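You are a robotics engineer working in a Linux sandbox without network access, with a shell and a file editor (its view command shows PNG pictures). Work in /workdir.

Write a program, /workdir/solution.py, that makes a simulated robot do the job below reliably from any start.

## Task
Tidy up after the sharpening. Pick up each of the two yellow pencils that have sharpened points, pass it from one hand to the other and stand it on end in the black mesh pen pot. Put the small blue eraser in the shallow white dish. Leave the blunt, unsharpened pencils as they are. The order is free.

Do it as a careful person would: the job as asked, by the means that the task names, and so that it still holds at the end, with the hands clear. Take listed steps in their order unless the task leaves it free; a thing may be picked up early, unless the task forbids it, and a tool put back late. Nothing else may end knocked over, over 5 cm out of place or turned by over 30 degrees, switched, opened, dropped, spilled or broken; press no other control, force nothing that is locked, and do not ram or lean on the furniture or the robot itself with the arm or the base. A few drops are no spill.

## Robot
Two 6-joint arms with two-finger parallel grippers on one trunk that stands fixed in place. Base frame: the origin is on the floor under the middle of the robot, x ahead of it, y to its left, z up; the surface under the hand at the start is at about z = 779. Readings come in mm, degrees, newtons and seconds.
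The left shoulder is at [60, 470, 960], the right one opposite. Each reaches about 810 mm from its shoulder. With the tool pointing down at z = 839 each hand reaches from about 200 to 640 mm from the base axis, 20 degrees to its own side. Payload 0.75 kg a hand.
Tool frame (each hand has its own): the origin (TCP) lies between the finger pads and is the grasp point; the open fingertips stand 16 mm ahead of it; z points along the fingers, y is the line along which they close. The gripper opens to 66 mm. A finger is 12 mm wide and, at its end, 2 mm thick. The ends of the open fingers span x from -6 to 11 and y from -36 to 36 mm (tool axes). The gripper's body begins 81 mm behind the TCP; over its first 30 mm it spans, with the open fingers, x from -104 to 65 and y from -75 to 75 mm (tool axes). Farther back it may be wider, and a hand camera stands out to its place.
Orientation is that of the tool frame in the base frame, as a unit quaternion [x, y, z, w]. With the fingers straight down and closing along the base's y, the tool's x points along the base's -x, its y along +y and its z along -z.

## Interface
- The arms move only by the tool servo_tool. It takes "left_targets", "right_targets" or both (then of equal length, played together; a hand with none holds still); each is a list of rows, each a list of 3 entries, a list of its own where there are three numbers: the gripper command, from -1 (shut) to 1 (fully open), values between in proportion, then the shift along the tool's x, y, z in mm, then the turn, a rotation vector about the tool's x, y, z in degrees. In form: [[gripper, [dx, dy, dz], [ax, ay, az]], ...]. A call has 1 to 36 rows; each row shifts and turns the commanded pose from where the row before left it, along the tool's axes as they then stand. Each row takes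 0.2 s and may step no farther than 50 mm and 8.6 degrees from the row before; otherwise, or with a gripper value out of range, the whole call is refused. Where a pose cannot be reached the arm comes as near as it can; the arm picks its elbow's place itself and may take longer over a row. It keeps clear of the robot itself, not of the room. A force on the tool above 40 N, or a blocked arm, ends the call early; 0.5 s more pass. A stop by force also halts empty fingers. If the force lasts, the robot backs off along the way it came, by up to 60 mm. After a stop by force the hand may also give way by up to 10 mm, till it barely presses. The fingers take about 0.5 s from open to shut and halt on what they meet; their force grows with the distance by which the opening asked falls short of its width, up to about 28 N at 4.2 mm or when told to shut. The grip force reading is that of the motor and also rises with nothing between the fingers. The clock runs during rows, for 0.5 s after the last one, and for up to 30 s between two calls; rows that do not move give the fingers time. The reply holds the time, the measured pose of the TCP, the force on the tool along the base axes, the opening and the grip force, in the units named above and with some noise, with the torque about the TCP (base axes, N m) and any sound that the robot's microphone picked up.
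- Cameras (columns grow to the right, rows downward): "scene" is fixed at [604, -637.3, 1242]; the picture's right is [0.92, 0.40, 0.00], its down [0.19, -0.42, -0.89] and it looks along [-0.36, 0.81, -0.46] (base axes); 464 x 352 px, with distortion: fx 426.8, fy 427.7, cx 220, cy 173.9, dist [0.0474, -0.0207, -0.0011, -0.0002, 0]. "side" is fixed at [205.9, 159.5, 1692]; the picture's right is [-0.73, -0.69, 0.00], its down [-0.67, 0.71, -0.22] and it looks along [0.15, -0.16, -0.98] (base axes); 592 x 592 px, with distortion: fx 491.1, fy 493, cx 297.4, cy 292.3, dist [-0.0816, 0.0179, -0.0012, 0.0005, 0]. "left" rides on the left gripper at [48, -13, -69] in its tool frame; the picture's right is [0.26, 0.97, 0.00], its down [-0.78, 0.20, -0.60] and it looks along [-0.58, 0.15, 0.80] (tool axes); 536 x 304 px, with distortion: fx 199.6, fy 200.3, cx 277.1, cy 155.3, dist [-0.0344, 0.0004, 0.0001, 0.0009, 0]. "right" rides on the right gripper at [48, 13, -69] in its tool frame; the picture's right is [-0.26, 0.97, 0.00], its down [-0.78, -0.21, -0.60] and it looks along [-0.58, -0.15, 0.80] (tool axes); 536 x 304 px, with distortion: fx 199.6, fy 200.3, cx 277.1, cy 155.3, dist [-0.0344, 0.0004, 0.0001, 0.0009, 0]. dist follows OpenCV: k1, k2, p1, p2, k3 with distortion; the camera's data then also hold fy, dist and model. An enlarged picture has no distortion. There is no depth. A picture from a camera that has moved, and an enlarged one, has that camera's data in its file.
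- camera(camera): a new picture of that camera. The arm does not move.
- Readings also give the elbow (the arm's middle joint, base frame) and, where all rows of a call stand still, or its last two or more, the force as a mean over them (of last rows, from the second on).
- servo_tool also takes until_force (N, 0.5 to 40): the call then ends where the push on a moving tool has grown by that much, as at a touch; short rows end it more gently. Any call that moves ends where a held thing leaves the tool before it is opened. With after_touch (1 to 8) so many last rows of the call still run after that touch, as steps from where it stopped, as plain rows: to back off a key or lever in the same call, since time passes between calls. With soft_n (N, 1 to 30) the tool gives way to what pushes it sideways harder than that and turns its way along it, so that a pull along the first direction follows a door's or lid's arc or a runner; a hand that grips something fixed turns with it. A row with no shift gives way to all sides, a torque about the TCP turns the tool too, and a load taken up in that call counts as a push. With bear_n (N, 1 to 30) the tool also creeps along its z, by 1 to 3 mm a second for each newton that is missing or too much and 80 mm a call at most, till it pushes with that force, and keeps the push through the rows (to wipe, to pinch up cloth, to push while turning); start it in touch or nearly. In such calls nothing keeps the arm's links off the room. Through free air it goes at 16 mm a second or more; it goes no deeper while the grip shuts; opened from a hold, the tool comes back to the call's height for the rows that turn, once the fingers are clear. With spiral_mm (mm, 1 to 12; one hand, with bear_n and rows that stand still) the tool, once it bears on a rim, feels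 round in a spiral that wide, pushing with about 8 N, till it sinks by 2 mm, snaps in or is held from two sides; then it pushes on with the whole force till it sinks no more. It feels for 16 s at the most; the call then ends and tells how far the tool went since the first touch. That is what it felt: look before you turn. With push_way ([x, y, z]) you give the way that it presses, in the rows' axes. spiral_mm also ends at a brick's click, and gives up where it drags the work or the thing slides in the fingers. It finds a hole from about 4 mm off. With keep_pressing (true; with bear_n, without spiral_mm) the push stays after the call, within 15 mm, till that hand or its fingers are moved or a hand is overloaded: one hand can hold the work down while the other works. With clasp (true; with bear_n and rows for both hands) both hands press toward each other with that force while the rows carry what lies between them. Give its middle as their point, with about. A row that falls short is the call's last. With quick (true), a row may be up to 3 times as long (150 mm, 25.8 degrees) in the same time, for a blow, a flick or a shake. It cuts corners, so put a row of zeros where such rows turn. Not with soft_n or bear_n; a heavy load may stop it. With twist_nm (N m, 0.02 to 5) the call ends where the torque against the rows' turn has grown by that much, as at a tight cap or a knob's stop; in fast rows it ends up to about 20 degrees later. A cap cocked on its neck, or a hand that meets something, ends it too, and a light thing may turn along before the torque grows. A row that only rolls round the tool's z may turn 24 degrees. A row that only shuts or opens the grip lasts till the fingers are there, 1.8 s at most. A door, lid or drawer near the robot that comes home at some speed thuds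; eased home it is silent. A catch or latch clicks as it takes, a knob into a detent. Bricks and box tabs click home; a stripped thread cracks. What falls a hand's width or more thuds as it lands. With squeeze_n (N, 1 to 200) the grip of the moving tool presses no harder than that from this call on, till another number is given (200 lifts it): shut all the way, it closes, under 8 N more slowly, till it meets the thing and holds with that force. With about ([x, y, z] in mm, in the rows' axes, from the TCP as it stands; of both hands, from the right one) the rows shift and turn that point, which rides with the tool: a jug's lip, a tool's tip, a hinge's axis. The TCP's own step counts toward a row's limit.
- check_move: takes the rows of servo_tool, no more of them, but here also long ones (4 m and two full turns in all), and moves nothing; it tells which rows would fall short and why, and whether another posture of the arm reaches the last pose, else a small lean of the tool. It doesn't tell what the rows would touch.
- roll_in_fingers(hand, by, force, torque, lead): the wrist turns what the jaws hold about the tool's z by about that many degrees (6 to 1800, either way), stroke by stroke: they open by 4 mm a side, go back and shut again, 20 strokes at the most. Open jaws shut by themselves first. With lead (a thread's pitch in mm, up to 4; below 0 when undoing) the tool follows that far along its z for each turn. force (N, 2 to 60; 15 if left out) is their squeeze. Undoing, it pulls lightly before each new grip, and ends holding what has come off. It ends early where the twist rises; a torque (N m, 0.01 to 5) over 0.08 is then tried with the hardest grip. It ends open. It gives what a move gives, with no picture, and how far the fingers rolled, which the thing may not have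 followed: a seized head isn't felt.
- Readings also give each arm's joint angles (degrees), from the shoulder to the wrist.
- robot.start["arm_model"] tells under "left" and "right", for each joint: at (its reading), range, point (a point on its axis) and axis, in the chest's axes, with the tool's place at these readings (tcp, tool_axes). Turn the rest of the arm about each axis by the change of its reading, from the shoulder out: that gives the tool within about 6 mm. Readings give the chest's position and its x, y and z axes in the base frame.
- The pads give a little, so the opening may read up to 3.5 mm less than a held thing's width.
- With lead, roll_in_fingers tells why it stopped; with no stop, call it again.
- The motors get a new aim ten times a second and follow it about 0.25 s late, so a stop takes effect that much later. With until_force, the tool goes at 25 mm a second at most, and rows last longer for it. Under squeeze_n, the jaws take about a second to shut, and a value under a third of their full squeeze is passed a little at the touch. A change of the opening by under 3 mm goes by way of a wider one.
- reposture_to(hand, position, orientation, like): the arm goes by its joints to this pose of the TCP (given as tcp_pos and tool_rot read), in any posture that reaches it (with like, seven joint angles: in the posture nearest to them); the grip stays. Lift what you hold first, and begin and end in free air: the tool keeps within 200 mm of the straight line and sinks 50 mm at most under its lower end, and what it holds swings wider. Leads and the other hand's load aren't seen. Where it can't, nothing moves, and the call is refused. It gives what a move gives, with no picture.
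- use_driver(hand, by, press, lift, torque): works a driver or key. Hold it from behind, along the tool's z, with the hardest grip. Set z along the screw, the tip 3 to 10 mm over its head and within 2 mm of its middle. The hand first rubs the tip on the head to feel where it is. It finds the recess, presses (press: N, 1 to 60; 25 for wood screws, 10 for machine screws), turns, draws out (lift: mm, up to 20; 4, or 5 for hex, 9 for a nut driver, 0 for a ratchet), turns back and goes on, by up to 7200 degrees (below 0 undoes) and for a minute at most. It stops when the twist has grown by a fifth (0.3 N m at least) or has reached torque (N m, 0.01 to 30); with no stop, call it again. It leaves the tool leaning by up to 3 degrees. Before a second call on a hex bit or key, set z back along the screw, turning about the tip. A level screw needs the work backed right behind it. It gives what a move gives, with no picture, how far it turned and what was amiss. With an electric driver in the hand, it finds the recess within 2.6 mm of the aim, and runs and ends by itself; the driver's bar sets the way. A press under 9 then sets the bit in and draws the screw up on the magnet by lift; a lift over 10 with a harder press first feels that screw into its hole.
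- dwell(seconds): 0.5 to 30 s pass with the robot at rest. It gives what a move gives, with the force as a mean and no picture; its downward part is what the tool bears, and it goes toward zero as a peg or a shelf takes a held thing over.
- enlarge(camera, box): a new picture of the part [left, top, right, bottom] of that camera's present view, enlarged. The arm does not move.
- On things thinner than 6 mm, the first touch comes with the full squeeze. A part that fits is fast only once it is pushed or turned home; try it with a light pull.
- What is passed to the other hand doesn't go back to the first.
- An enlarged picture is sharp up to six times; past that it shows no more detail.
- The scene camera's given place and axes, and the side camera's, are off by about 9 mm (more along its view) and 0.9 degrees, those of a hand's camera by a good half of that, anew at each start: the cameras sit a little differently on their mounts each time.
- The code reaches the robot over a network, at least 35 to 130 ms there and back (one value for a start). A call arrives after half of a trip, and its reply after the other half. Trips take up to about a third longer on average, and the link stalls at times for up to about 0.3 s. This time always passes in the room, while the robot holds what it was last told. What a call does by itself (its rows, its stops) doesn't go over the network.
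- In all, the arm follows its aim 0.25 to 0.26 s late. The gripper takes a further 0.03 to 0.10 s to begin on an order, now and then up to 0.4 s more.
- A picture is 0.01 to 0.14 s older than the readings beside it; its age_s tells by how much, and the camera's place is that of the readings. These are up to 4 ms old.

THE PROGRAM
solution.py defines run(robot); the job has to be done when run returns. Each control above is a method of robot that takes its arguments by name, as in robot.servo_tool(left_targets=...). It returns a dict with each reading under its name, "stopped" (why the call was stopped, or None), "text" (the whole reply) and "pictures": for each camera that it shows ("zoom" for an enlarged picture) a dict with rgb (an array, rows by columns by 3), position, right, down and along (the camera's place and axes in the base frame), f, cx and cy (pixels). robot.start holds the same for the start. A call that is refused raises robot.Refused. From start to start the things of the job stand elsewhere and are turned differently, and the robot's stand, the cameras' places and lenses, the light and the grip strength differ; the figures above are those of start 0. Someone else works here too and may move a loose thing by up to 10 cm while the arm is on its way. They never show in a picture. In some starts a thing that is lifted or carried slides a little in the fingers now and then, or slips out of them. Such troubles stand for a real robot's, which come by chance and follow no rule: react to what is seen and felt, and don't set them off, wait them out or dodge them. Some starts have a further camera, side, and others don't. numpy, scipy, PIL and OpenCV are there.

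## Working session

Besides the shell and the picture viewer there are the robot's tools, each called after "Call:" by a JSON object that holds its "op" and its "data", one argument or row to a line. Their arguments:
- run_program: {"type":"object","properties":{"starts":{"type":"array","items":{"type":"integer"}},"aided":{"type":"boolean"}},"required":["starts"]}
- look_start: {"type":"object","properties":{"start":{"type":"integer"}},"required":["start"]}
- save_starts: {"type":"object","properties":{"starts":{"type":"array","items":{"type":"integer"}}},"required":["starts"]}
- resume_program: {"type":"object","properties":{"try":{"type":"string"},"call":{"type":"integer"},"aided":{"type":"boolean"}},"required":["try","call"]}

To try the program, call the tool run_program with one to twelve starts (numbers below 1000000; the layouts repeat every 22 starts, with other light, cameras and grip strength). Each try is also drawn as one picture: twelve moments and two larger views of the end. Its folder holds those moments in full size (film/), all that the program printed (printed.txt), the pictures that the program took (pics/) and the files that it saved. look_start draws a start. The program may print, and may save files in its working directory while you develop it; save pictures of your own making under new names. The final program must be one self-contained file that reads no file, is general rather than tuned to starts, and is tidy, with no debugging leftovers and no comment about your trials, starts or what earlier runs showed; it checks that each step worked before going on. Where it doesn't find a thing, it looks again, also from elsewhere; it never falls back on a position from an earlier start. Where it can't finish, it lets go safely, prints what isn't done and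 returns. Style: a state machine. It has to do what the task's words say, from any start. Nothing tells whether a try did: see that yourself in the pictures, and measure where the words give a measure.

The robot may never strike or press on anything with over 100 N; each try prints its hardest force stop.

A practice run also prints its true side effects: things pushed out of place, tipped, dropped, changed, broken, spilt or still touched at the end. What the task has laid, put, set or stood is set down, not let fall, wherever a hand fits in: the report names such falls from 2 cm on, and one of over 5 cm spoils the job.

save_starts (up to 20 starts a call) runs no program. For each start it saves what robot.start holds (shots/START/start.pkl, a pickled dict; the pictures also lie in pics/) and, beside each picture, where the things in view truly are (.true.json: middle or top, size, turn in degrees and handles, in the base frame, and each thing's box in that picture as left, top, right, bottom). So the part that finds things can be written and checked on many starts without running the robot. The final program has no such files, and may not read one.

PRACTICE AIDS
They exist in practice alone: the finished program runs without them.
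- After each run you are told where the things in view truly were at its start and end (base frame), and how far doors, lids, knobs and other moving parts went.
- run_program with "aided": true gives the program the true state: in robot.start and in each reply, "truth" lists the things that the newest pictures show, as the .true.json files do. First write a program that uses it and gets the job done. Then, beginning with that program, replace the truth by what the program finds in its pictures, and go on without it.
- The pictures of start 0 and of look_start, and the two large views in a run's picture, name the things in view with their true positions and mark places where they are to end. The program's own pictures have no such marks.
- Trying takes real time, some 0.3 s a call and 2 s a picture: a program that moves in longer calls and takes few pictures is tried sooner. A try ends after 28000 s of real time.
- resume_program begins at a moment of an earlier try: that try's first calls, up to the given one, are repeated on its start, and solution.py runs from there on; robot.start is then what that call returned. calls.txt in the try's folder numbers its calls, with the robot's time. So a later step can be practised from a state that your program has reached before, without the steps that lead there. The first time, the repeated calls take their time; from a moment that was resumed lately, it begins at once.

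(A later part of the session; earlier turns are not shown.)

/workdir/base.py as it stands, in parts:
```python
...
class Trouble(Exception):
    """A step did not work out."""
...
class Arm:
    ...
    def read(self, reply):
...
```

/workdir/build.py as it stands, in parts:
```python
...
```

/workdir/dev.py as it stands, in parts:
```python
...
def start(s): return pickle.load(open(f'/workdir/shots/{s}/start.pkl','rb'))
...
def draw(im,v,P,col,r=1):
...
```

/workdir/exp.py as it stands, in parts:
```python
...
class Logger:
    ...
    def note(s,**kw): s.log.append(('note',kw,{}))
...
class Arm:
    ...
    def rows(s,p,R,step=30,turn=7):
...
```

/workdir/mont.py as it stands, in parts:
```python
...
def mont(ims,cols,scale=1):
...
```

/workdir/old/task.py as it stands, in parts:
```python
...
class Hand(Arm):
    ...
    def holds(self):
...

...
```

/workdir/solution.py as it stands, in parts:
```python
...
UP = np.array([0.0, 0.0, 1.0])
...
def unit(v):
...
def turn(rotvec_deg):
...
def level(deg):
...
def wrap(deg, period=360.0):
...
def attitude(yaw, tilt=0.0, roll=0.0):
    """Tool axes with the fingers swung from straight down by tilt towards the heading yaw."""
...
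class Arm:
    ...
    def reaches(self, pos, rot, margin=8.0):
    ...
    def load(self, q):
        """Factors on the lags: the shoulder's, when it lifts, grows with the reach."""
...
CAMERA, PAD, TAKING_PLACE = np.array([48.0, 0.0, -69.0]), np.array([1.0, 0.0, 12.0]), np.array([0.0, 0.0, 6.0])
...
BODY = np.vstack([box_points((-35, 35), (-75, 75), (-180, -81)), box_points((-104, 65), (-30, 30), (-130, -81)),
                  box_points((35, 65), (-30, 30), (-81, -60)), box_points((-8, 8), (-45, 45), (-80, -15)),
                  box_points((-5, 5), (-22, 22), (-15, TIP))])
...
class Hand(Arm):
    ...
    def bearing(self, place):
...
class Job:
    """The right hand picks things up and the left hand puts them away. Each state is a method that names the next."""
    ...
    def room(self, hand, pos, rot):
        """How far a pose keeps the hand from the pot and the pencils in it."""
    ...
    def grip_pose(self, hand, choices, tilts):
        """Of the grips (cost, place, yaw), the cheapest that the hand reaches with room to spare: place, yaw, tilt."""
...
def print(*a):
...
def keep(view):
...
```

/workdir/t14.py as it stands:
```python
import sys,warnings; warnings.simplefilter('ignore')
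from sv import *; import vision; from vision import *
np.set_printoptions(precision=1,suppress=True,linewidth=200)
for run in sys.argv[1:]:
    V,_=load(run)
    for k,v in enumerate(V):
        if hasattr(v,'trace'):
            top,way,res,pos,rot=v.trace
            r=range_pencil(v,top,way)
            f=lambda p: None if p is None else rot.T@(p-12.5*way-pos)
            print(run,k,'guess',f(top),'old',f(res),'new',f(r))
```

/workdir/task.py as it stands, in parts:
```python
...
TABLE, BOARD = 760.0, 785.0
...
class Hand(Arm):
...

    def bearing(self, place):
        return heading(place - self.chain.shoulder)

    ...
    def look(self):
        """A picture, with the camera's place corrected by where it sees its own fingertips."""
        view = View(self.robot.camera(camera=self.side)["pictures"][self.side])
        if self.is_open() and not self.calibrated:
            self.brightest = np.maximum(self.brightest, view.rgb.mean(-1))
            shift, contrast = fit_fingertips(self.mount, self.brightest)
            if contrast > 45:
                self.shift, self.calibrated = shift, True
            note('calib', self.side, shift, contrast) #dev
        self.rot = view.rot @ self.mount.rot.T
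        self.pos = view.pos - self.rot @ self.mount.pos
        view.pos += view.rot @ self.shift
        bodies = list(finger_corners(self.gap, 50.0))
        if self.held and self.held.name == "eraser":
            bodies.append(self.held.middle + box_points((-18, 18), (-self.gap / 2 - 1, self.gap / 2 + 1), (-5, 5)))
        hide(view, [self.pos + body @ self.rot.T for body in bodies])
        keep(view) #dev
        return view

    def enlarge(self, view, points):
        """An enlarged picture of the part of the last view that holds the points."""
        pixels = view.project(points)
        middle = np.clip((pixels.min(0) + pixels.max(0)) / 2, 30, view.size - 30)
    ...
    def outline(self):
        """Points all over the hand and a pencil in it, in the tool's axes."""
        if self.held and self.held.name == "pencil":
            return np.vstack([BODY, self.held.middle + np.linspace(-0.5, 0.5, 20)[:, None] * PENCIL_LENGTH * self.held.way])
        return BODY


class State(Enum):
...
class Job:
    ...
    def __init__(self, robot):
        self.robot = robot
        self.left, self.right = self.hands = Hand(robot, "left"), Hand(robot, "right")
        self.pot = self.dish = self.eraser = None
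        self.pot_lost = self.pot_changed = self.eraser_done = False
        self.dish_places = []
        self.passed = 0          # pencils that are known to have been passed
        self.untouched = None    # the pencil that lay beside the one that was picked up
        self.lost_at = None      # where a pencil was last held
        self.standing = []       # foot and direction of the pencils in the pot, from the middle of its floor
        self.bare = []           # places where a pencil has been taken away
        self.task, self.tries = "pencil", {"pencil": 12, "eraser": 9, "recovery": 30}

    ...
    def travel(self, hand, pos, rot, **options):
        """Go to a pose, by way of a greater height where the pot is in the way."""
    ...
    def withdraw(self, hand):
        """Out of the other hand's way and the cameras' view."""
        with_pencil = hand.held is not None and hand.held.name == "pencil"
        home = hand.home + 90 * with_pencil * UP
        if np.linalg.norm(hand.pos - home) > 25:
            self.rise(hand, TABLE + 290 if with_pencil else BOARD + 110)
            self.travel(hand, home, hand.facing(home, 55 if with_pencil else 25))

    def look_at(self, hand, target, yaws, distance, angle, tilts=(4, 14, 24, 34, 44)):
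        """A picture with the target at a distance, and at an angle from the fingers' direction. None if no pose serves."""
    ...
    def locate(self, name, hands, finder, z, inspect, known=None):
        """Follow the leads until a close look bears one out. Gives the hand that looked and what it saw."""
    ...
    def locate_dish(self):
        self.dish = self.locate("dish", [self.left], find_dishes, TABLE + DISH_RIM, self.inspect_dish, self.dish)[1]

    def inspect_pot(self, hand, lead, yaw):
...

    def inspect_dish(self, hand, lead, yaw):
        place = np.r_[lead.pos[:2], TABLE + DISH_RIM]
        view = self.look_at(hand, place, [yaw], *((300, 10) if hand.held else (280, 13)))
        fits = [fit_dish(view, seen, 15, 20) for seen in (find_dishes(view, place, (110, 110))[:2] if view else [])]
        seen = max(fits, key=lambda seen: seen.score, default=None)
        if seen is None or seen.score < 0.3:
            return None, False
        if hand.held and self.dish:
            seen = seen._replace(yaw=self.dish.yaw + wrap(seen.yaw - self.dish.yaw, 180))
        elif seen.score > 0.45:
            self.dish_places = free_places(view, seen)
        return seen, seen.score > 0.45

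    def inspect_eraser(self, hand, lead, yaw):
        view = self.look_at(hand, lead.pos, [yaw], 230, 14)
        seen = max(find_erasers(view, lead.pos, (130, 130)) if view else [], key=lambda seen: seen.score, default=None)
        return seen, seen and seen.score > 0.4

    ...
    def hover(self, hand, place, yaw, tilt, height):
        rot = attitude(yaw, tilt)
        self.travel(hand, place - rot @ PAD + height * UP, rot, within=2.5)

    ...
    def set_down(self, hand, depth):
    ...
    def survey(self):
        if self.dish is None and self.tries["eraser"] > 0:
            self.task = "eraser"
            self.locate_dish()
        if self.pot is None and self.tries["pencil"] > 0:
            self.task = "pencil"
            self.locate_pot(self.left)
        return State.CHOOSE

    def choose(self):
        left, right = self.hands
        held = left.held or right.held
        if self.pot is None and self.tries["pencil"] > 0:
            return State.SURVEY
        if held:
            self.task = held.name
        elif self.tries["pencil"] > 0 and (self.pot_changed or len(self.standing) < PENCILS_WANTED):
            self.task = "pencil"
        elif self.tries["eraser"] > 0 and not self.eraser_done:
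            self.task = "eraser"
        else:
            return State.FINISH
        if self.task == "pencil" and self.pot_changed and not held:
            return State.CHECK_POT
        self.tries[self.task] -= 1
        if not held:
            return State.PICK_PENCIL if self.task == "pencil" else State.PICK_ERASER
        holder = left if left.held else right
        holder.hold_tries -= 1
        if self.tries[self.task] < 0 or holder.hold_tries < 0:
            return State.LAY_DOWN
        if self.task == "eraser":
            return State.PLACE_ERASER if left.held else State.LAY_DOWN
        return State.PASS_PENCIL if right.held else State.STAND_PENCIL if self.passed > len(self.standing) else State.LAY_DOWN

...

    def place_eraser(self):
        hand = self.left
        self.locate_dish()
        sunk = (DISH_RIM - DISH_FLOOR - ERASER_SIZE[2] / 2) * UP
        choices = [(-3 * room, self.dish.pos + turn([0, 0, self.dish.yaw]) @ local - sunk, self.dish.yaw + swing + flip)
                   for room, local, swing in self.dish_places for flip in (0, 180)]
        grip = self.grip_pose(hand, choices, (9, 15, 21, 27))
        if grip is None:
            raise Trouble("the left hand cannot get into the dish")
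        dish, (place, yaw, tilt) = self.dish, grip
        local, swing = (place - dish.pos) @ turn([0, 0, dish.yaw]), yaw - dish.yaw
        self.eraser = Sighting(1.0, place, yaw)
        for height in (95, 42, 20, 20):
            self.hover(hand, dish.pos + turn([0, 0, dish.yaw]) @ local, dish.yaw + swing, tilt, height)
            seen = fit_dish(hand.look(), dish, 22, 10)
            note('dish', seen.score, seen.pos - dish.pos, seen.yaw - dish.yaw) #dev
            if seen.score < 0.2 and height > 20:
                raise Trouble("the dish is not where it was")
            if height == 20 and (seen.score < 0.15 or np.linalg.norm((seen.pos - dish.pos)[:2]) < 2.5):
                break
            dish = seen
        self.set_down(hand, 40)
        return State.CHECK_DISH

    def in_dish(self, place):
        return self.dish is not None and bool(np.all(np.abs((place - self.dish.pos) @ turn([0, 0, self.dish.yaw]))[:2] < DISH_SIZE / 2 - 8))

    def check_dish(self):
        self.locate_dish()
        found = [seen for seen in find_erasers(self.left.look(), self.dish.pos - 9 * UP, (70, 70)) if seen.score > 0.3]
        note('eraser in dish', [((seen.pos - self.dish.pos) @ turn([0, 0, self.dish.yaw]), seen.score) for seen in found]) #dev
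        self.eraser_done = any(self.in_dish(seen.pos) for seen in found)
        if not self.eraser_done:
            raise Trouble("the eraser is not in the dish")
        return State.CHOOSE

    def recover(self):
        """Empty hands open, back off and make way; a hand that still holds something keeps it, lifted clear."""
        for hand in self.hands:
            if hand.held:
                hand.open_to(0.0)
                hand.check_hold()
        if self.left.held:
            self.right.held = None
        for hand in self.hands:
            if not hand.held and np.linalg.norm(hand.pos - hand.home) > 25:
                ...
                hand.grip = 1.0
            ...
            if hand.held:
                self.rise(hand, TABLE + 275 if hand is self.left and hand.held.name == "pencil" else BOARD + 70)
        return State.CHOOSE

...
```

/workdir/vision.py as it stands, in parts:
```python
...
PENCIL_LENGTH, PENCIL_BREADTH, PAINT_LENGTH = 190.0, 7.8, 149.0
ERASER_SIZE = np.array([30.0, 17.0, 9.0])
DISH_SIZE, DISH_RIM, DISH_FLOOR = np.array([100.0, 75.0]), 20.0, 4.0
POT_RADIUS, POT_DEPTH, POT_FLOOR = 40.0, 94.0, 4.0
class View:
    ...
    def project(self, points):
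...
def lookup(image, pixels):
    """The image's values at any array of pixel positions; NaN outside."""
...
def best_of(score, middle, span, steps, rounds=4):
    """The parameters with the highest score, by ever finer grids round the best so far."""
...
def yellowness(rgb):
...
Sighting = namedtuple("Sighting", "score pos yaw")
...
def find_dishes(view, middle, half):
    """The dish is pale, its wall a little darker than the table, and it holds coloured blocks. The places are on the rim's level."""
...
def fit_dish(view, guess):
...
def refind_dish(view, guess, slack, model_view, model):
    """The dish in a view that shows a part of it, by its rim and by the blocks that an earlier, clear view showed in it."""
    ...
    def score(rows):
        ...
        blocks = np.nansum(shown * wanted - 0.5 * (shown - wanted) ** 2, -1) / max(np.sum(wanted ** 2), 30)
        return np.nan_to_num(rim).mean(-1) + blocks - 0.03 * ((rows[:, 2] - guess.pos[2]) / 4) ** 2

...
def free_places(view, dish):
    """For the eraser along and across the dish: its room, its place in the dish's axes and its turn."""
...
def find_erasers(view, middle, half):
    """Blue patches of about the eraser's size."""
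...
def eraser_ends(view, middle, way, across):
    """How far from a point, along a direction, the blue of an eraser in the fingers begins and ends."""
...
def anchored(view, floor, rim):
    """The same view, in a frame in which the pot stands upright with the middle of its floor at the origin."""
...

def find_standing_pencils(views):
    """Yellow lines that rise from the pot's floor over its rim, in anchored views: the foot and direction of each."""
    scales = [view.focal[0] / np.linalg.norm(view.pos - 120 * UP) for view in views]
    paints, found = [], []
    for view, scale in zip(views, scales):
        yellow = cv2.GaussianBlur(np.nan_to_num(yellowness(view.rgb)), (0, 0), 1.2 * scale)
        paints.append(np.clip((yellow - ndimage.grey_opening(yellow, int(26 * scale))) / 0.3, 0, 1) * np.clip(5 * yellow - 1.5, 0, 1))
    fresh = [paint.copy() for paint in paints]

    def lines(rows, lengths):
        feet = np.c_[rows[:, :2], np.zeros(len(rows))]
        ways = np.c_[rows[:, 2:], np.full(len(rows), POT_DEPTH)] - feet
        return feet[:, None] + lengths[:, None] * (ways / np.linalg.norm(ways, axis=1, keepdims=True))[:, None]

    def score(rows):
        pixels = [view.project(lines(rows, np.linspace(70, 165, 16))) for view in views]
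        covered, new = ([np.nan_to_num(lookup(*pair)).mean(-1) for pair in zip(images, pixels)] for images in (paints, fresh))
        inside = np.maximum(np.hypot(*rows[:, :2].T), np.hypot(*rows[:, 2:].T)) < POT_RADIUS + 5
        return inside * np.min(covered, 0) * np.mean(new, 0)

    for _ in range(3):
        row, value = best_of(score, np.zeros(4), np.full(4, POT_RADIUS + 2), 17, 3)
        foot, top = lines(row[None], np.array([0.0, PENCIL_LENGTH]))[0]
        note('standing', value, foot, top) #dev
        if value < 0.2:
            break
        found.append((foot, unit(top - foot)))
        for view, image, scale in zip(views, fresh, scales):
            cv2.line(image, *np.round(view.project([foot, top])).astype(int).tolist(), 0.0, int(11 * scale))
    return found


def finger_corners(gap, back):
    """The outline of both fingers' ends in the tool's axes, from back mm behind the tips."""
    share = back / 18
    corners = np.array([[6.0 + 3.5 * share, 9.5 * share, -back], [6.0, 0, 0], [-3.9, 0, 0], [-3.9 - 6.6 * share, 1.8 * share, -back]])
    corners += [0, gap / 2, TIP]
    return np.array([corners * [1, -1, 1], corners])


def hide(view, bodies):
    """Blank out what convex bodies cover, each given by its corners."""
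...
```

View /workdir/v/a.png

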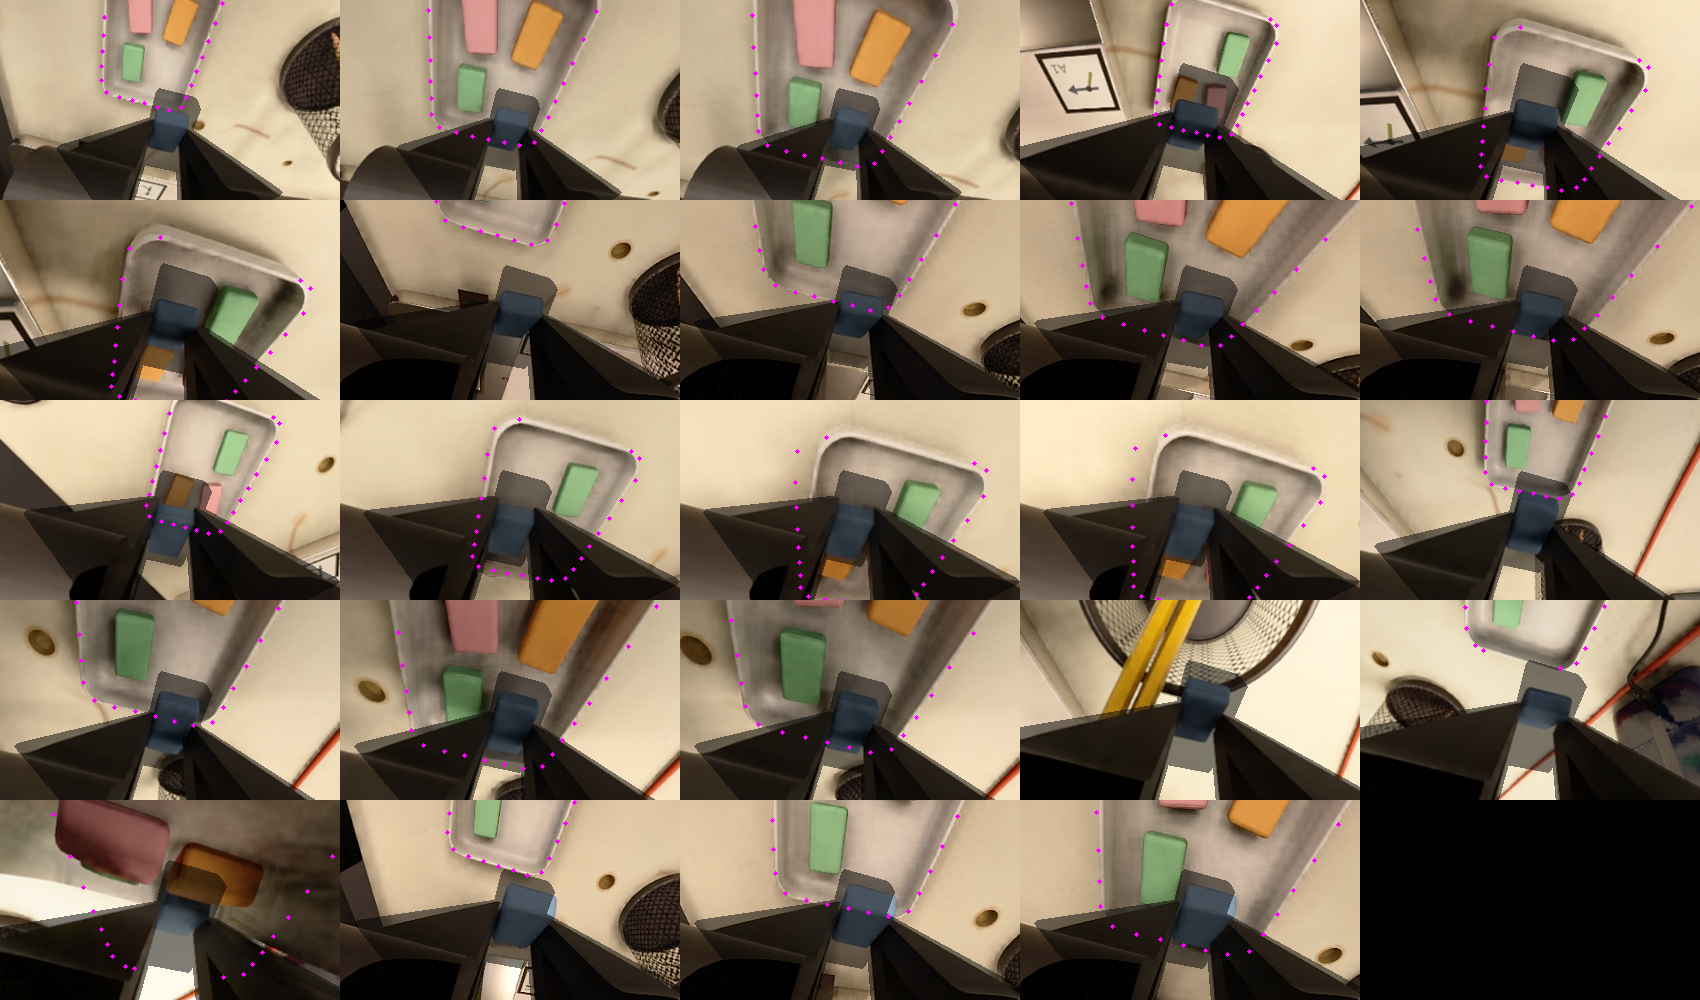

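```bash
cd /workdir && cat > t18.py <<'E'
import pickle,json,glob,numpy as np
import solution as S; from solution import *
S.note=lambda *a:None
class R: pass
for s in range(22):
    r=R(); r.start=pickle.load(open(f'shots/{s}/start.pkl','rb'))
    th=[t for f in glob.glob(f'shots/{s}/pics/*.true.json') for t in json.load(open(f))['things']]
    g=lambda n:[t for t in th if t['name']==n and 'centre' in t]
    dish,pot,sh=g('eraser dish')[0],g('pen pot')[0],g('electric pencil sharpener')[0]
    D=turn([0,0,dish['yaw']]); dc=np.array(dish['centre'])
    er={tuple(t['centre']) for t in g('small block eraser') if np.linalg.norm(np.array(t['centre'])-dc)<60}
    loc=np.array([(np.array(e)-dc)@D for e in er])[:,:2]
    corner=max([np.array([a*21,b*14.]) for a in(-1,1) for b in(-1,1)],key=lambda c:np.linalg.norm(loc-c,axis=1).min())
    place=dc+D@np.r_[corner,-2]
    J=Job(r); J.pot=np.r_[pot['centre'][:2],764.]; b=level(J.left.bearing(J.pot))
    J.standing=[(-36*b,unit(b*0.6+UP*0.8))]
    out=[]
    for flip in (0,180):
        yaw=dish['yaw']+flip
        for tilt in (-5,2,9,15,21,27):
            rot=attitude(yaw,tilt); pos=place-rot@PAD
            P=(pos+BODY@rot.T-sh['centre'])@turn([0,0,sh['yaw']]); d=np.linalg.norm(np.maximum(np.abs(P)-np.array(sh['size'])/2,0),axis=1).min()
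            out.append(f"{min(d,99):2.0f}/{min(99,J.room(J.left,pos,rot)):3.0f}" if J.left.reaches(pos,rot) else '  --  ')
        out.append(f'|{wrap(yaw-J.left.bearing(place)):4.0f}|')
    g_=J.grip_pose(J.left,[(0,place,dish['yaw']+f) for f in(0,180)],(9,15,21,27))
    print(f'{s:2}',' '.join(out),int(g_[1]!=dish['yaw']),g_[2],corner, sh['size'] if s==0 else '')
E
python t18.py
```

```text
 0   --     --     --     --     --     --   | 174| 94/ 99 85/ 99 68/ 99 53/ 99 36/ 99 22/ 99 |  -6| 1 9 [21. 14.] [90.0, 78.0, 160.0]
 1 15/ 99 14/ 99 13/ 99 12/ 99 12/ 99 12/ 99 |  29| 14/ 99 15/ 99 16/ 99 16/ 99 17/ 99 21/ 99 |-151| 0 9 [21. 14.] 
 2 12/ 18 17/ 20 21/ 25 24/ 32 27/ 40 31/ 50 |  55| 19/ 45 15/ 38  9/ 29  6/ 19  6/  9  7/ -1 |-125| 0 9 [21. 14.] 
 3 96/ 24 84/ 22 68/ 22 55/ 22 43/ 21 32/ 21 | -33| 37/ 21 52/ 22 64/ 25 76/ 29 89/ 35 99/ 41 | 147| 0 9 [21. 14.] 
 4 99/ 49 99/ 42   --     --     --     --   |-144| 99/ 19 99/ 23 99/ 28 99/ 35 99/ 44 99/ 54 |  36| 1 9 [21. 14.] 
 5  6/ 99  8/ 99 19/ 99 30/ 99 43/ 99 56/ 99 | 149| 50/ 99 39/ 99 22/ 99 10/ 99  6/ 99  0/ 99 | -31| 1 9 [21. 14.] 
 6 99/ 35 99/ 35 88/ 36 75/ 38 63/ 42 52/ 47 | -39| 57/ 35 72/ 35 85/ 35 96/ 35 99/ 35 99/ 35 | 141| 0 9 [21. 14.] 
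 7 73/ 82 73/ 70 73/ 54 73/ 41 73/ 29 73/ 18 |-121| 73/ 25 73/ 38 74/ 50 76/ 62 78/ 75 80/ 88 |  59| 1 9 [21. 14.] 
 8 94/ 18 96/ 31 98/ 43 99/ 54 99/ 67 99/ 80 |  58| 97/ 74 95/ 62 93/ 46 92/ 34 92/ 22 92/ 12 |-122| 0 9 [21. 14.] 
 9 99/ 99 97/ 92 85/ 75 77/ 62 67/ 50 58/ 40 | -96| 91/ 44 99/ 59 99/ 72 99/ 84 99/ 96 99/ 99 |  84| 1 9 [21. 14.] 
10 99/ 76 99/ 67 99/ 57 99/ 51 99/ 46 84/ 44 | -58| 94/ 62 99/ 71 99/ 80 99/ 87 99/ 95 99/ 99 | 122| 0 9 [21. 14.] 
11 99/ 35 99/ 35 99/ 35 95/ 35 83/ 35 72/ 37 | -30| 77/ 35 92/ 35 99/ 35 99/ 35 99/ 35 99/ 35 | 150| 0 9 [21. 14.] 
12 55/ 89 63/ 79 69/ 64 75/ 53 80/ 44 86/ 35 |-165| 67/ 40 60/ 51 49/ 61 40/ 71 32/ 83 31/ 95 |  15| 1 9 [21. 14.] 
13 31/ 99 34/ 99 41/ 99 50/ 99 60/ 99 70/ 99 |  90| 62/ 99 51/ 99 36/ 97 22/ 87 10/ 76  0/ 66 | -90| 0 9 [21. 14.] 
14 99/ 99 99/ 99 99/ 99 99/ 99 89/ 99 78/ 99 | -46| 83/ 99 98/ 99 99/ 99 99/ 99 99/ 99 99/ 99 | 134| 0 9 [21. 14.] 
15 46/ -7 46/  7 44/ 18 43/ 27 42/ 34 42/ 41 |  31| 45/ 28 46/ 19 47/  9 48/  2 49/ -4 53/-14 |-149| 0 15 [21. 14.] 
16 91/ -7 83/  7 74/ 18 69/ 27 67/ 37 63/ 50 |  30| 78/ 44 87/ 34 95/ 20 99/  9 99/ -0 99/ -9 |-150| 0 15 [21. 14.] 
17 80/ -7 68/  6 49/ 15 35/ 21 24/ 26 18/ 36 |  17| 58/ 10 65/  1 68/ -8 71/-14 77/-19   --   |-163| 0 21 [21. 14.] 
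18 81/  3 82/  7 81/ 18 81/ 27 81/ 34 81/ 44 |  46| 81/ 39 81/ 30 82/ 20 83/ 12 86/  7 90/  1 |-134| 0 15 [21. 14.] 
19 81/ 99 82/ 99 84/ 99 87/ 99 91/ 99 95/ 91 |-148| 83/ 99 81/ 99 82/ 99 81/ 99 81/ 99 81/ 99 |  32| 1 9 [21. 14.] 
20  0/ 73 15/ 72 27/ 72 38/ 72 50/ 72 63/ 72 | 153| 57/ 72 46/ 72 30/ 74 18/ 76  6/ 80  0/ 84 | -27| 1 9 [21. 14.] 
21 83/ 42 73/ 47 54/ 53 40/ 59 26/ 65  9/ 73 | -11| 37/ 50 49/ 45 59/ 40 68/ 38 77/ 38 88/ 38 | 169| 0 9 [21. 14.] 
```

```bash
cd /workdir && python - <<'E'
s=open('task.py').read()
def rep(a,b,n=1):
    global s
    assert s.count(a)==n,(a,s.count(a))
    s=s.replace(a,b)
def between(a,b): return s[s.index(a):s.index(b)]

rep(between("        bodies = list(finger_corners(self.gap, 50.0))","        keep(view) #dev\n        return view"),
'''        bodies = list(finger_corners(self.gap, 50.0))
        if self.holds("eraser"):
            middle, way = self.held.middle, self.held.way
            ends = eraser_ends(view, self.pos + self.rot @ middle, self.rot @ way, self.rot[:, 1])
            note('eraser ends', ends, middle) #dev
            if ends is not None:
                self.held = self.held._replace(middle=middle + ends.mean() * way)
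                bodies.append(np.array([middle + end * way + [0, side * (self.gap / 2 + 3), 0] for end in ends for side in (-1, 1)]))
        hide(view, [self.pos + body @ self.rot.T for body in bodies])
''')
rep('''    def bearing(self, place):''','''    def holds(self, name):
        return self.held is not None and self.held.name == name

    def bearing(self, place):''')
rep('''        if self.held and self.held.name == "pencil":
            return np.vstack''','''        if self.holds("pencil"):
            return np.vstack''')
rep('''        with_pencil = hand.held is not None and hand.held.name == "pencil"
''','''        with_pencil = hand.holds("pencil")
''')
rep('''if hand is self.left and hand.held.name == "pencil" else''','''if hand is self.left and hand.holds("pencil") else''')
rep('''        self.dish_places = []
''','''        self.dish_view = None    # the picture in which the dish was found
''')
rep(between("    def inspect_dish(","    def inspect_eraser("),
'''    def inspect_dish(self, hand, lead, yaw):
        place = np.r_[lead.pos[:2], TABLE + DISH_RIM]
        self.dish_view = view = self.look_at(hand, place, [yaw], 280, 14)
        found = find_dishes(view, place, (110, 110)) if view else []
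        if not found or found[0].score < 0.62:
            return None, False
        seen = fit_dish(view, found[0])
        note('dish scores', found[0].score, seen.score) #dev
        return seen, seen.score > 0.5 and found[0].score + seen.score > 1.4

''')
rep('''        self.dish = self.locate("dish", [self.left], find_dishes, TABLE + DISH_RIM, self.inspect_dish, self.dish)[1]
''','''        known, self.dish = self.dish, None
        self.dish = self.locate("dish", [self.left], find_dishes, TABLE + DISH_RIM, self.inspect_dish, known)[1]
''')
rep('''        self.travel(hand, place - rot @ PAD + height * UP, rot, within=2.5)''',
'''        self.travel(hand, place - rot @ (hand.held.middle if hand.holds("eraser") else PAD) + height * UP, rot, within=2.5)''')
rep('''        if self.pot is None and self.tries["pencil"] > 0:
            return State.SURVEY
''','''        if not held and (self.pot is None and self.tries["pencil"] > 0 or self.dish is None and self.tries["eraser"] > 0):
            return State.SURVEY
''')
rep('''            return State.PLACE_ERASER if left.held else State.LAY_DOWN''','''            return State.PLACE_ERASER if left.held and self.dish else State.LAY_DOWN''')
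rep(between("    def place_eraser(","    def in_dish("),
'''    def place_eraser(self):
        hand, dish = self.left, self.dish._replace(pos=np.r_[self.dish.pos[:2], TABLE + DISH_RIM + 1])
        sunk, endwise = (DISH_RIM - DISH_FLOOR - ERASER_SIZE[2] / 2) * UP, hand.gap > ERASER_SIZE[:2].mean()
        choices = [(-3 * room, dish.pos + turn([0, 0, dish.yaw]) @ local - sunk, dish.yaw + swing + 90 * endwise + flip)
                   for room, local, swing in free_places(self.dish_view, self.dish) for flip in (0, 180)]
        grip = self.grip_pose(hand, choices, (9, 15, 21, 27))
        if grip is None:
            raise Trouble("the left hand cannot get into the dish")
        place, yaw, tilt = grip
        local, swing, last = (place - dish.pos) @ turn([0, 0, dish.yaw]), yaw - dish.yaw, place
        self.eraser = Sighting(1.0, place, yaw)
        view = self.look_at(hand, dish.pos, [yaw, hand.bearing(place)], 250, 9, (tilt, tilt + 10, tilt + 20))
        for step, height in enumerate((75, 40, 22, 22, 22)):
            seen = refind_dish(view or hand.look(), dish, 12 if step > 1 else 36, self.dish_view, self.dish)
            note('dish', seen.score, seen.pos - dish.pos, seen.yaw - dish.yaw) #dev
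            if seen.score < (0.25 if step else 0.4):
                self.dish = None
                raise Trouble("the dish is not where it was")
            dish, view = seen._replace(pos=np.r_[seen.pos[:2], dish.pos[2]]), None
            place = dish.pos + turn([0, 0, dish.yaw]) @ local
            if step > 2 and np.linalg.norm((hand.pos + hand.rot @ hand.held.middle - place)[:2]) < 3:
                break
            self.hover(hand, place, dish.yaw + swing, tilt, height)
        self.set_down(hand, 45)
        return State.CHECK_DISH

''')
rep("local, swing, last = (place - dish.pos) @ turn([0, 0, dish.yaw]), yaw - dish.yaw, place","local, swing = (place - dish.pos) @ turn([0, 0, dish.yaw]), yaw - dish.yaw")
rep("find_erasers(self.left.look(), self.dish.pos - 9 * UP, (70, 70))","find_erasers(self.dish_view, self.dish.pos - 9 * UP, (70, 70))")
open('task.py','w').write(s)
s=open('vision.py').read()
rep("return np.nan_to_num(rim).mean(-1) + blocks -","return 1.5 * np.nan_to_num(rim).mean(-1) + blocks -")
open('vision.py','w').write(s)
E
python build.py; for s in 2 3 4 6 13 17; do grep "standing\|floor again\|taking\|width" runs/011_start$s/notes.txt | cut -c1-130 | sed "s/^/$s /" | awk '{printf "%s\n",$0}' | sed 's/\[c[0-9]* //' | grep -v taking | awk '{print $1,$2,$4,$5,$6}' | tr '\n' ';'; echo; done; grep -h "grasp left\|taking" runs/011_start*/notes.txt | cut -c1-75 | head -50
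```

```text
1448 lines
2 v21 PRINT PASS_PENCIL: the;2 v30 floor again 0.76;2 v34 standing 1.0 [-18.38;2 v34 standing 0.26 [15.75;2 v34 standing 0.16 [31.5;2 v47 floor again 0.76;2 v51 standing 1.0 [-15.75;2 v51 standing 0.69 [-7.88;2 v51 standing 0.35 [23.62;
3 v21 floor again 0.73;3 v25 standing 0.93 [-35.44;3 v25 standing 0.24 [28.88;3 v25 standing 0.08 [-2.62;3 v38 floor again 0.7;3 v42 standing 1.0 [-7.88;3 v42 standing 0.53 [-30.19;3 v42 standing 0.26 [28.88;
4 v20 floor again 0.75;4 v24 standing 0.87 [-24.94;4 v24 standing 0.19 [-2.62;4 v40 floor again 0.72;4 v44 standing 0.99 [;4 v44 standing 0.57 [-40.69;4 v44 standing 0.21 [;
6 v27 floor again 0.77;6 v31 standing 0.87 [15.75;6 v31 standing 0.21 [11.81;6 v31 standing 0.19 [35.44;6 v46 floor again 0.73;6 v50 standing 0.98 [;6 v50 standing 0.55 [-26.25;6 v50 standing 0.27 [-2.62;
13 v25 floor again 0.59;13 v29 standing 0.97 [-23.62;13 v29 standing 0.17 [-35.44;13 v46 floor again 0.58;13 v50 standing 0.98 [-26.25;13 v50 standing 0.46 [-21.;13 v50 standing 0.12 [30.19;
17 v23 floor again 0.74;17 v27 standing 0.97 [-34.12;17 v27 standing 0.22 [-28.88;17 v27 standing 0.1 [21.;17 v40 floor again 0.74;17 v44 standing 0.96 [-36.75;17 v44 standing 0.54 [-22.31;17 v44 standing 0.12 [23.62;
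[c39 v16 64s] taking [-16.87 -16.67  25.67] [-0.96  0.03 -0.29] [45.86 24.8
[c42 v18 67s] taking [ -2.89 -14.45  -2.78] [-0.96  0.   -0.28] [35.31 16.7
[c46 v20 70s] taking [1.11 1.68 1.75] [-0.96 -0.   -0.28] [37.42 15.93 85.8
[c48 v20 73s] grasp left 6.0 [62.17  3.46 26.39] [-0.96 -0.01 -0.28]
[c111 v37 178s] taking [-15.86 -14.73  27.65] [-0.96  0.04 -0.29] [46.7  25
[c116 v39 183s] taking [-2.54 -5.5  -1.28] [-0.96 -0.02 -0.27] [43.19 21.99
[c120 v41 186s] taking [-3.31 -1.8  -0.49] [-0.96 -0.01 -0.28] [43.48 20.67
[c122 v41 189s] grasp left 4.4 [58.16  2.19 23.6 ] [-0.96 -0.02 -0.28]
[c228 v60 349s] grasp left 16.0 [-2.37  3.44 13.47] [-0.95  0.05  0.3 ]
[c39 v16 64s] taking [-0.19 -3.58 32.91] [-0.96 -0.04 -0.27] [ 18.44  15.67
[c42 v18 66s] taking [-3.43 -0.97 -0.5 ] [-0.96  0.01 -0.28] [ 17.05  15.04
[c44 v18 69s] grasp left 5.9 [57.97 -0.7  21.43] [-0.96  0.   -0.28]
[c109 v35 177s] taking [-0.7  -3.1  33.13] [-0.96 -0.04 -0.27] [ 18.65  17.
[c112 v37 179s] taking [-2.97 -0.03  0.43] [-0.96  0.02 -0.28] [ 17.72  16.
[c114 v37 182s] grasp left 5.8 [57.43  0.47 22.36] [-0.96  0.01 -0.28]
[c213 v59 339s] grasp left 15.9 [ 4.49  2.22 10.32] [-0.96 -0.    0.29]
[c44 v17 70s] taking [-2.52  7.31 34.89] [-0.96 -0.01 -0.28] [ 21.41 -23.48
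[c48 v19 74s] taking [-2.17 -3.12  2.75] [-0.96 -0.03 -0.27] [ 20.46 -25.61
[c63 v25 93s] taking [-2.56  2.96 37.98] [-0.96  0.   -0.28] [ 16.35 -25.97
[c66 v27 95s] taking [-2.2   1.08  0.59] [-0.96 -0.04 -0.27] [ 19.54 -25.67
[c68 v27 98s] grasp left 6.6 [58.86  4.22 23.72] [-0.96 -0.04 -0.27]
[c125 v42 190s] taking [-3.75  1.19 36.31] [-0.96 -0.02 -0.27] [ 18.73 -22.
[c128 v44 192s] taking [-0.38 -0.11  0.29] [-0.96 -0.03 -0.27] [ 21.91 -22.
[c130 v44 194s] grasp left 6.6 [60.98  3.6  22.97] [-0.96 -0.03 -0.27]
[c232 v62 350s] grasp left 16.1 [ 2.22  2.71 12.06] [-0.91  0.01  0.42]
[c40 v16 58s] taking [-6.14  0.92 36.24] [-0.96 -0.02 -0.28] [-0.18  4.32 9
[c43 v18 60s] taking [-2.53  0.03 -0.48] [-0.96  0.02 -0.28] [ -0.49   4.9 
[c45 v18 63s] grasp left 5.4 [57.89 -0.39 21.79] [-0.96  0.01 -0.28]
[c102 v33 152s] taking [-4.82  1.28 36.65] [-0.96 -0.02 -0.28] [-0.41  6.79
[c105 v35 154s] taking [-4.42  2.76  0.08] [-0.96 -0.   -0.28] [ 0.45  6.75
[c107 v35 156s] grasp left 5.1 [55.18  2.51 22.12] [-0.96 -0.   -0.28]
[c201 v53 298s] grasp left 16.3 [ 2.9  -2.42 11.34] [-0.91  0.    0.42]
[c43 v15 69s] taking [ 1.52 -2.7  34.03] [-0.96 -0.   -0.27] [ 26.41 -15.55
[c47 v17 72s] taking [ 0.68  1.02 -1.39] [-0.96  0.03 -0.28] [ 26.14 -13.96
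[c49 v17 74s] grasp left 4.2 [61.66 -0.14 22.2 ] [-0.96  0.03 -0.28]
[c121 v33 179s] taking [-1.04 -3.8  32.76] [-0.96 -0.03 -0.27] [ 26.37 -16.
[c124 v35 181s] taking [-1.07  3.47 -2.55] [-0.96  0.05 -0.29] [ 27.26 -14.
[c129 v37 185s] taking [ 1.67 -1.04  0.28] [-0.96 -0.03 -0.27] [ 26.49 -14.
[c131 v37 188s] grasp left 4.5 [62.96  2.   23.72] [-0.96 -0.03 -0.27]
[c309 v65 446s] grasp left 15.8 [ 6.   -1.41 10.51] [-0.8  -0.03  0.6 ]
[c48 v18 78s] taking [ 2.61  4.38 34.79] [-0.96  0.   -0.28] [-15.7    0.06
[c52 v20 81s] taking [1.68 4.87 1.86] [-0.96  0.   -0.27] [-12.73   1.7  12
[c55 v22 83s] taking [1.29 1.03 2.22] [-0.96 -0.02 -0.27] [-12.43   1.92 13
[c57 v22 85s] grasp left 6.5 [61.   -1.96 23.85] [-0.96 -0.01 -0.27]
[c126 v39 199s] taking [ 2.81  4.93 36.62] [-0.96 -0.01 -0.28] [-12.31   2.
[c130 v41 202s] taking [-1.27  3.66  0.96] [-0.96 -0.01 -0.28] [ -8.79   3.
[c133 v43 203s] taking [-0.4   1.68  0.66] [-0.96  0.01 -0.28] [ -9.     4.
[c135 v43 206s] grasp left 6.6 [59.02 -0.9  22.76] [-0.96  0.02 -0.28]
[c233 v61 349s] grasp left 15.8 [ 1.56 -1.86 10.55] [-0.74 -0.01  0.67]
```

```bash
cd /workdir && cat > t19.py <<'E'
import sys,warnings,builtins; warnings.simplefilter('ignore')
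from sv import *; import vision; from vision import *
np.set_printoptions(precision=0,suppress=True,linewidth=200)
ims=[]; show=sys.argv[1]=='show'
for run in sys.argv[1+show:]:
    V,_=load(run); ks=[k for k,v in enumerate(V) if hasattr(v,'anchor')]
    for a,b in zip(ks[::2],ks[1::2]):
        got=[]; vision.note=lambda *x: got.append(x[1:])
        W=[anchored(V[k],*V[k].anchor[:2]) for k in(a,b)]; F=find_standing_pencils(W)
        print(run,a,'passed',V[a].anchor[2],[round(g[0],2) for g in got])
        for w in W:
            im=bgr(w.raw)
            for g,c in zip(got,[(255,0,255),(0,160,0),(255,0,0)]): draw(im,w,np.linspace(g[1],g[2],12),c,2)
            ims.append(cv2.resize(im[:,90:450],None,fx=.75,fy=.75,interpolation=cv2.INTER_AREA))
if show: cv2.imwrite('v/a.png',mont(ims,6))
E
python t19.py show 011_start2 011_start3 011_start4 011_start6 011_start13 011_start17
```

```text
011_start2 32 passed 1 [1.0, 0.26, 0.16]
011_start2 49 passed 2 [1.0, 0.69, 0.35]
011_start3 23 passed 1 [0.93, 0.24, 0.08]
011_start3 40 passed 2 [1.0, 0.53, 0.26]
011_start4 22 passed 1 [0.87, 0.19]
011_start4 42 passed 2 [0.99, 0.57, 0.21]
011_start6 29 passed 1 [0.87, 0.21, 0.19]
011_start6 48 passed 2 [0.98, 0.55, 0.27]
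011_start13 27 passed 1 [0.97, 0.17]
011_start13 48 passed 2 [0.98, 0.46, 0.12]
011_start17 25 passed 1 [0.97, 0.22, 0.1]
011_start17 42 passed 2 [0.96, 0.54, 0.12]
```

View /workdir/v/a.png

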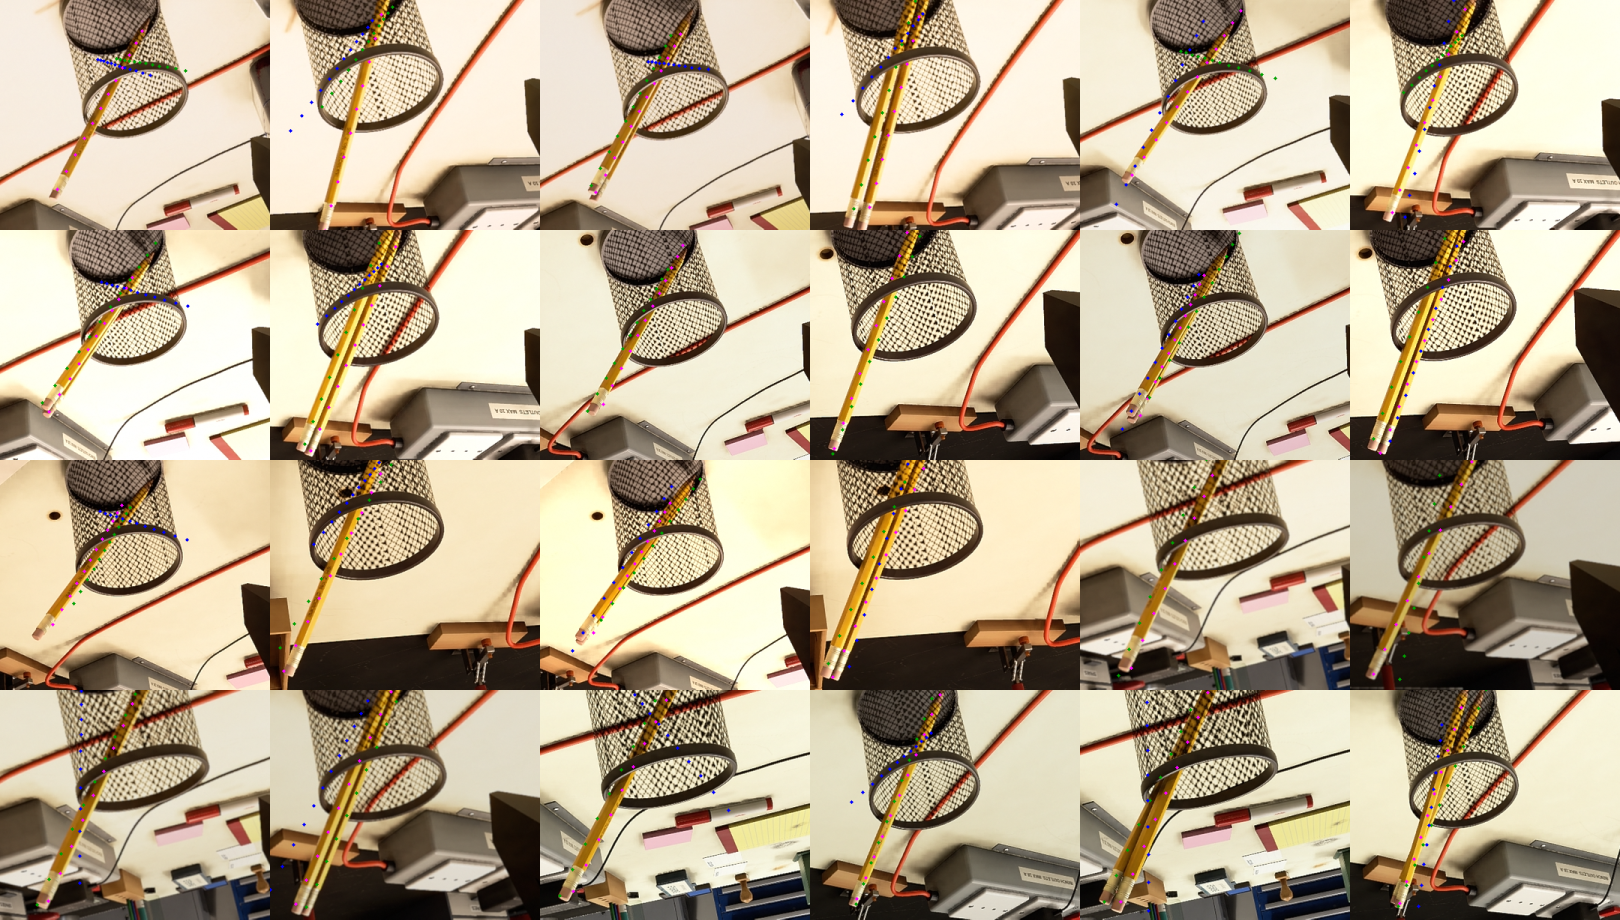

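```bash
cd /workdir && python - <<'E'
s=open('vision.py').read()
old=s[s.index('def find_standing_pencils'):s.index('def finger_corners')]
new='''def find_standing_pencils(views):
    """Yellow lines that rise from the pot's floor over its rim, in anchored views: the foot and direction of each.
    A line of double breadth is two pencils side by side."""
    scales = [view.focal[0] / np.linalg.norm(view.pos - 120 * UP) for view in views]
    paints, found = [], []
    for view, scale in zip(views, scales):
        yellow = cv2.GaussianBlur(np.nan_to_num(yellowness(view.rgb)), (0, 0), 0.7 * scale)
        ground = ndimage.grey_opening(yellow, int(28 * scale))
        paints.append(np.float32((yellow > 0.42) & (yellow > ground + 0.2)))

    def lines(rows, lengths):
        feet = np.c_[rows[:, :2], np.zeros(len(rows))]
        ways = np.c_[rows[:, 2:], np.full(len(rows), POT_DEPTH)] - feet
        return feet[:, None] + lengths[:, None] * (ways / np.linalg.norm(ways, axis=1, keepdims=True))[:, None]

    def score(rows):
        points = lines(rows, np.linspace(50, 165, 20))
        inside = np.maximum(np.hypot(*rows[:, :2].T), np.hypot(*rows[:, 2:].T)) < POT_RADIUS + 5
        return inside * np.prod([np.nan_to_num(lookup(image, view.project(points))).mean(-1) for view, image in zip(views, blurred)], 0)

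    for _ in range(2):
        blurred = [cv2.GaussianBlur(paint, (0, 0), 2.5 * scale) for paint, scale in zip(paints, scales)]
        row, value = best_of(score, np.zeros(4), np.full(4, POT_RADIUS + 2), 17, 3)
        foot, top = lines(row[None], np.array([0.0, PENCIL_LENGTH]))[0]
        way, breadths = unit(top - foot), []
        for view, paint, scale in zip(views, paints, scales):
            across = np.arange(-15.0, 15.0, 0.5)[:, None] * unit(np.cross(way, top - view.pos))
            strip = lookup(paint, view.project(foot + np.arange(115.0, 165.0, 2)[:, None, None] * way + across))
            breadths.append(np.median(np.nansum(strip, 1)) / 2)
            cv2.line(paint, *np.round(view.project([foot, top])).astype(int).tolist(), 0.0, int(24 * scale))
        note('standing', value, foot, top, np.array(breadths)) #dev
        if value < 0.22 or min(breadths) < 3:
            break
        found += [(foot, way)] * (1 + (max(breadths) > 1.45 * PENCIL_BREADTH))
    return found


'''
open('vision.py','w').write(s.replace(old,new))
s=open('t19.py').read()
s=s.replace("[round(g[0],2) for g in got])","len(F),[(round(g[0],2),g[3].round(1).tolist()) for g in got])")
open('t19.py','w').write(s)
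E
python t19.py 011_start2 011_start3 011_start4 011_start6 011_start13 011_start17; python t14.py 011_start2 | head -5; python sv2.py 4 1 "011_start2:[18,19,20,21]"
```

```text
011_start2 32 passed 1 1 [(0.71, [8.0, 6.400000095367432]), (0.08, [4.300000190734863, 4.599999904632568])]
011_start2 49 passed 2 2 [(0.84, [11.699999809265137, 12.5]), (0.08, [0.0, 7.099999904632568])]
011_start3 23 passed 1 1 [(0.72, [7.5, 5.900000095367432]), (0.05, [4.199999809265137, 3.5])]
011_start3 40 passed 2 2 [(0.9, [9.800000190734863, 12.800000190734863]), (0.06, [4.400000095367432, 4.099999904632568])]
011_start4 22 passed 1 1 [(0.73, [8.300000190734863, 7.400000095367432]), (0.04, [0.0, 3.5])]
011_start4 42 passed 2 2 [(0.89, [11.199999809265137, 13.199999809265137]), (0.03, [2.799999952316284, 2.5999999046325684])]
011_start6 29 passed 1 1 [(0.7, [9.0, 7.300000190734863]), (0.03, [0.0, 4.599999904632568])]
011_start6 48 passed 2 2 [(0.91, [10.300000190734863, 13.199999809265137]), (0.04, [0.0, 3.700000047683716])]
011_start13 27 passed 1 2 [(0.8, [8.0, 17.399999618530273]), (0.04, [0.10000000149011612, 0.0])]
011_start13 48 passed 2 2 [(0.9, [8.600000381469727, 18.700000762939453]), (0.04, [1.0, 0.0])]
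011_start17 25 passed 1 1 [(0.79, [8.399999618530273, 8.100000381469727]), (0.04, [6.400000095367432, 3.5])]
011_start17 42 passed 2 2 [(0.87, [14.199999809265137, 8.899999618530273]), (0.03, [0.0, 10.300000190734863])]
011_start2 15 guess [-27.3 -19.9  86.2] old [-41.9 -18.2 112.8] new [-41.9 -18.2 112.8]
011_start2 17 guess [-0.7  4.8 37.6] old [-2.5  7.3 40.9] new [-2.5  7.3 40.9]
011_start2 19 guess [-1.5 -4.   8.1] old [-2.2 -3.1  8.8] new [-2.2 -3.1  8.8]
011_start2 21 guess [-2.3 -2.7  6. ] old None new None
011_start2 23 guess [-21.7 -18.1  87.3] old [-34.7 -15.9 112.9] new [-34.7 -15.9 112.9]
```

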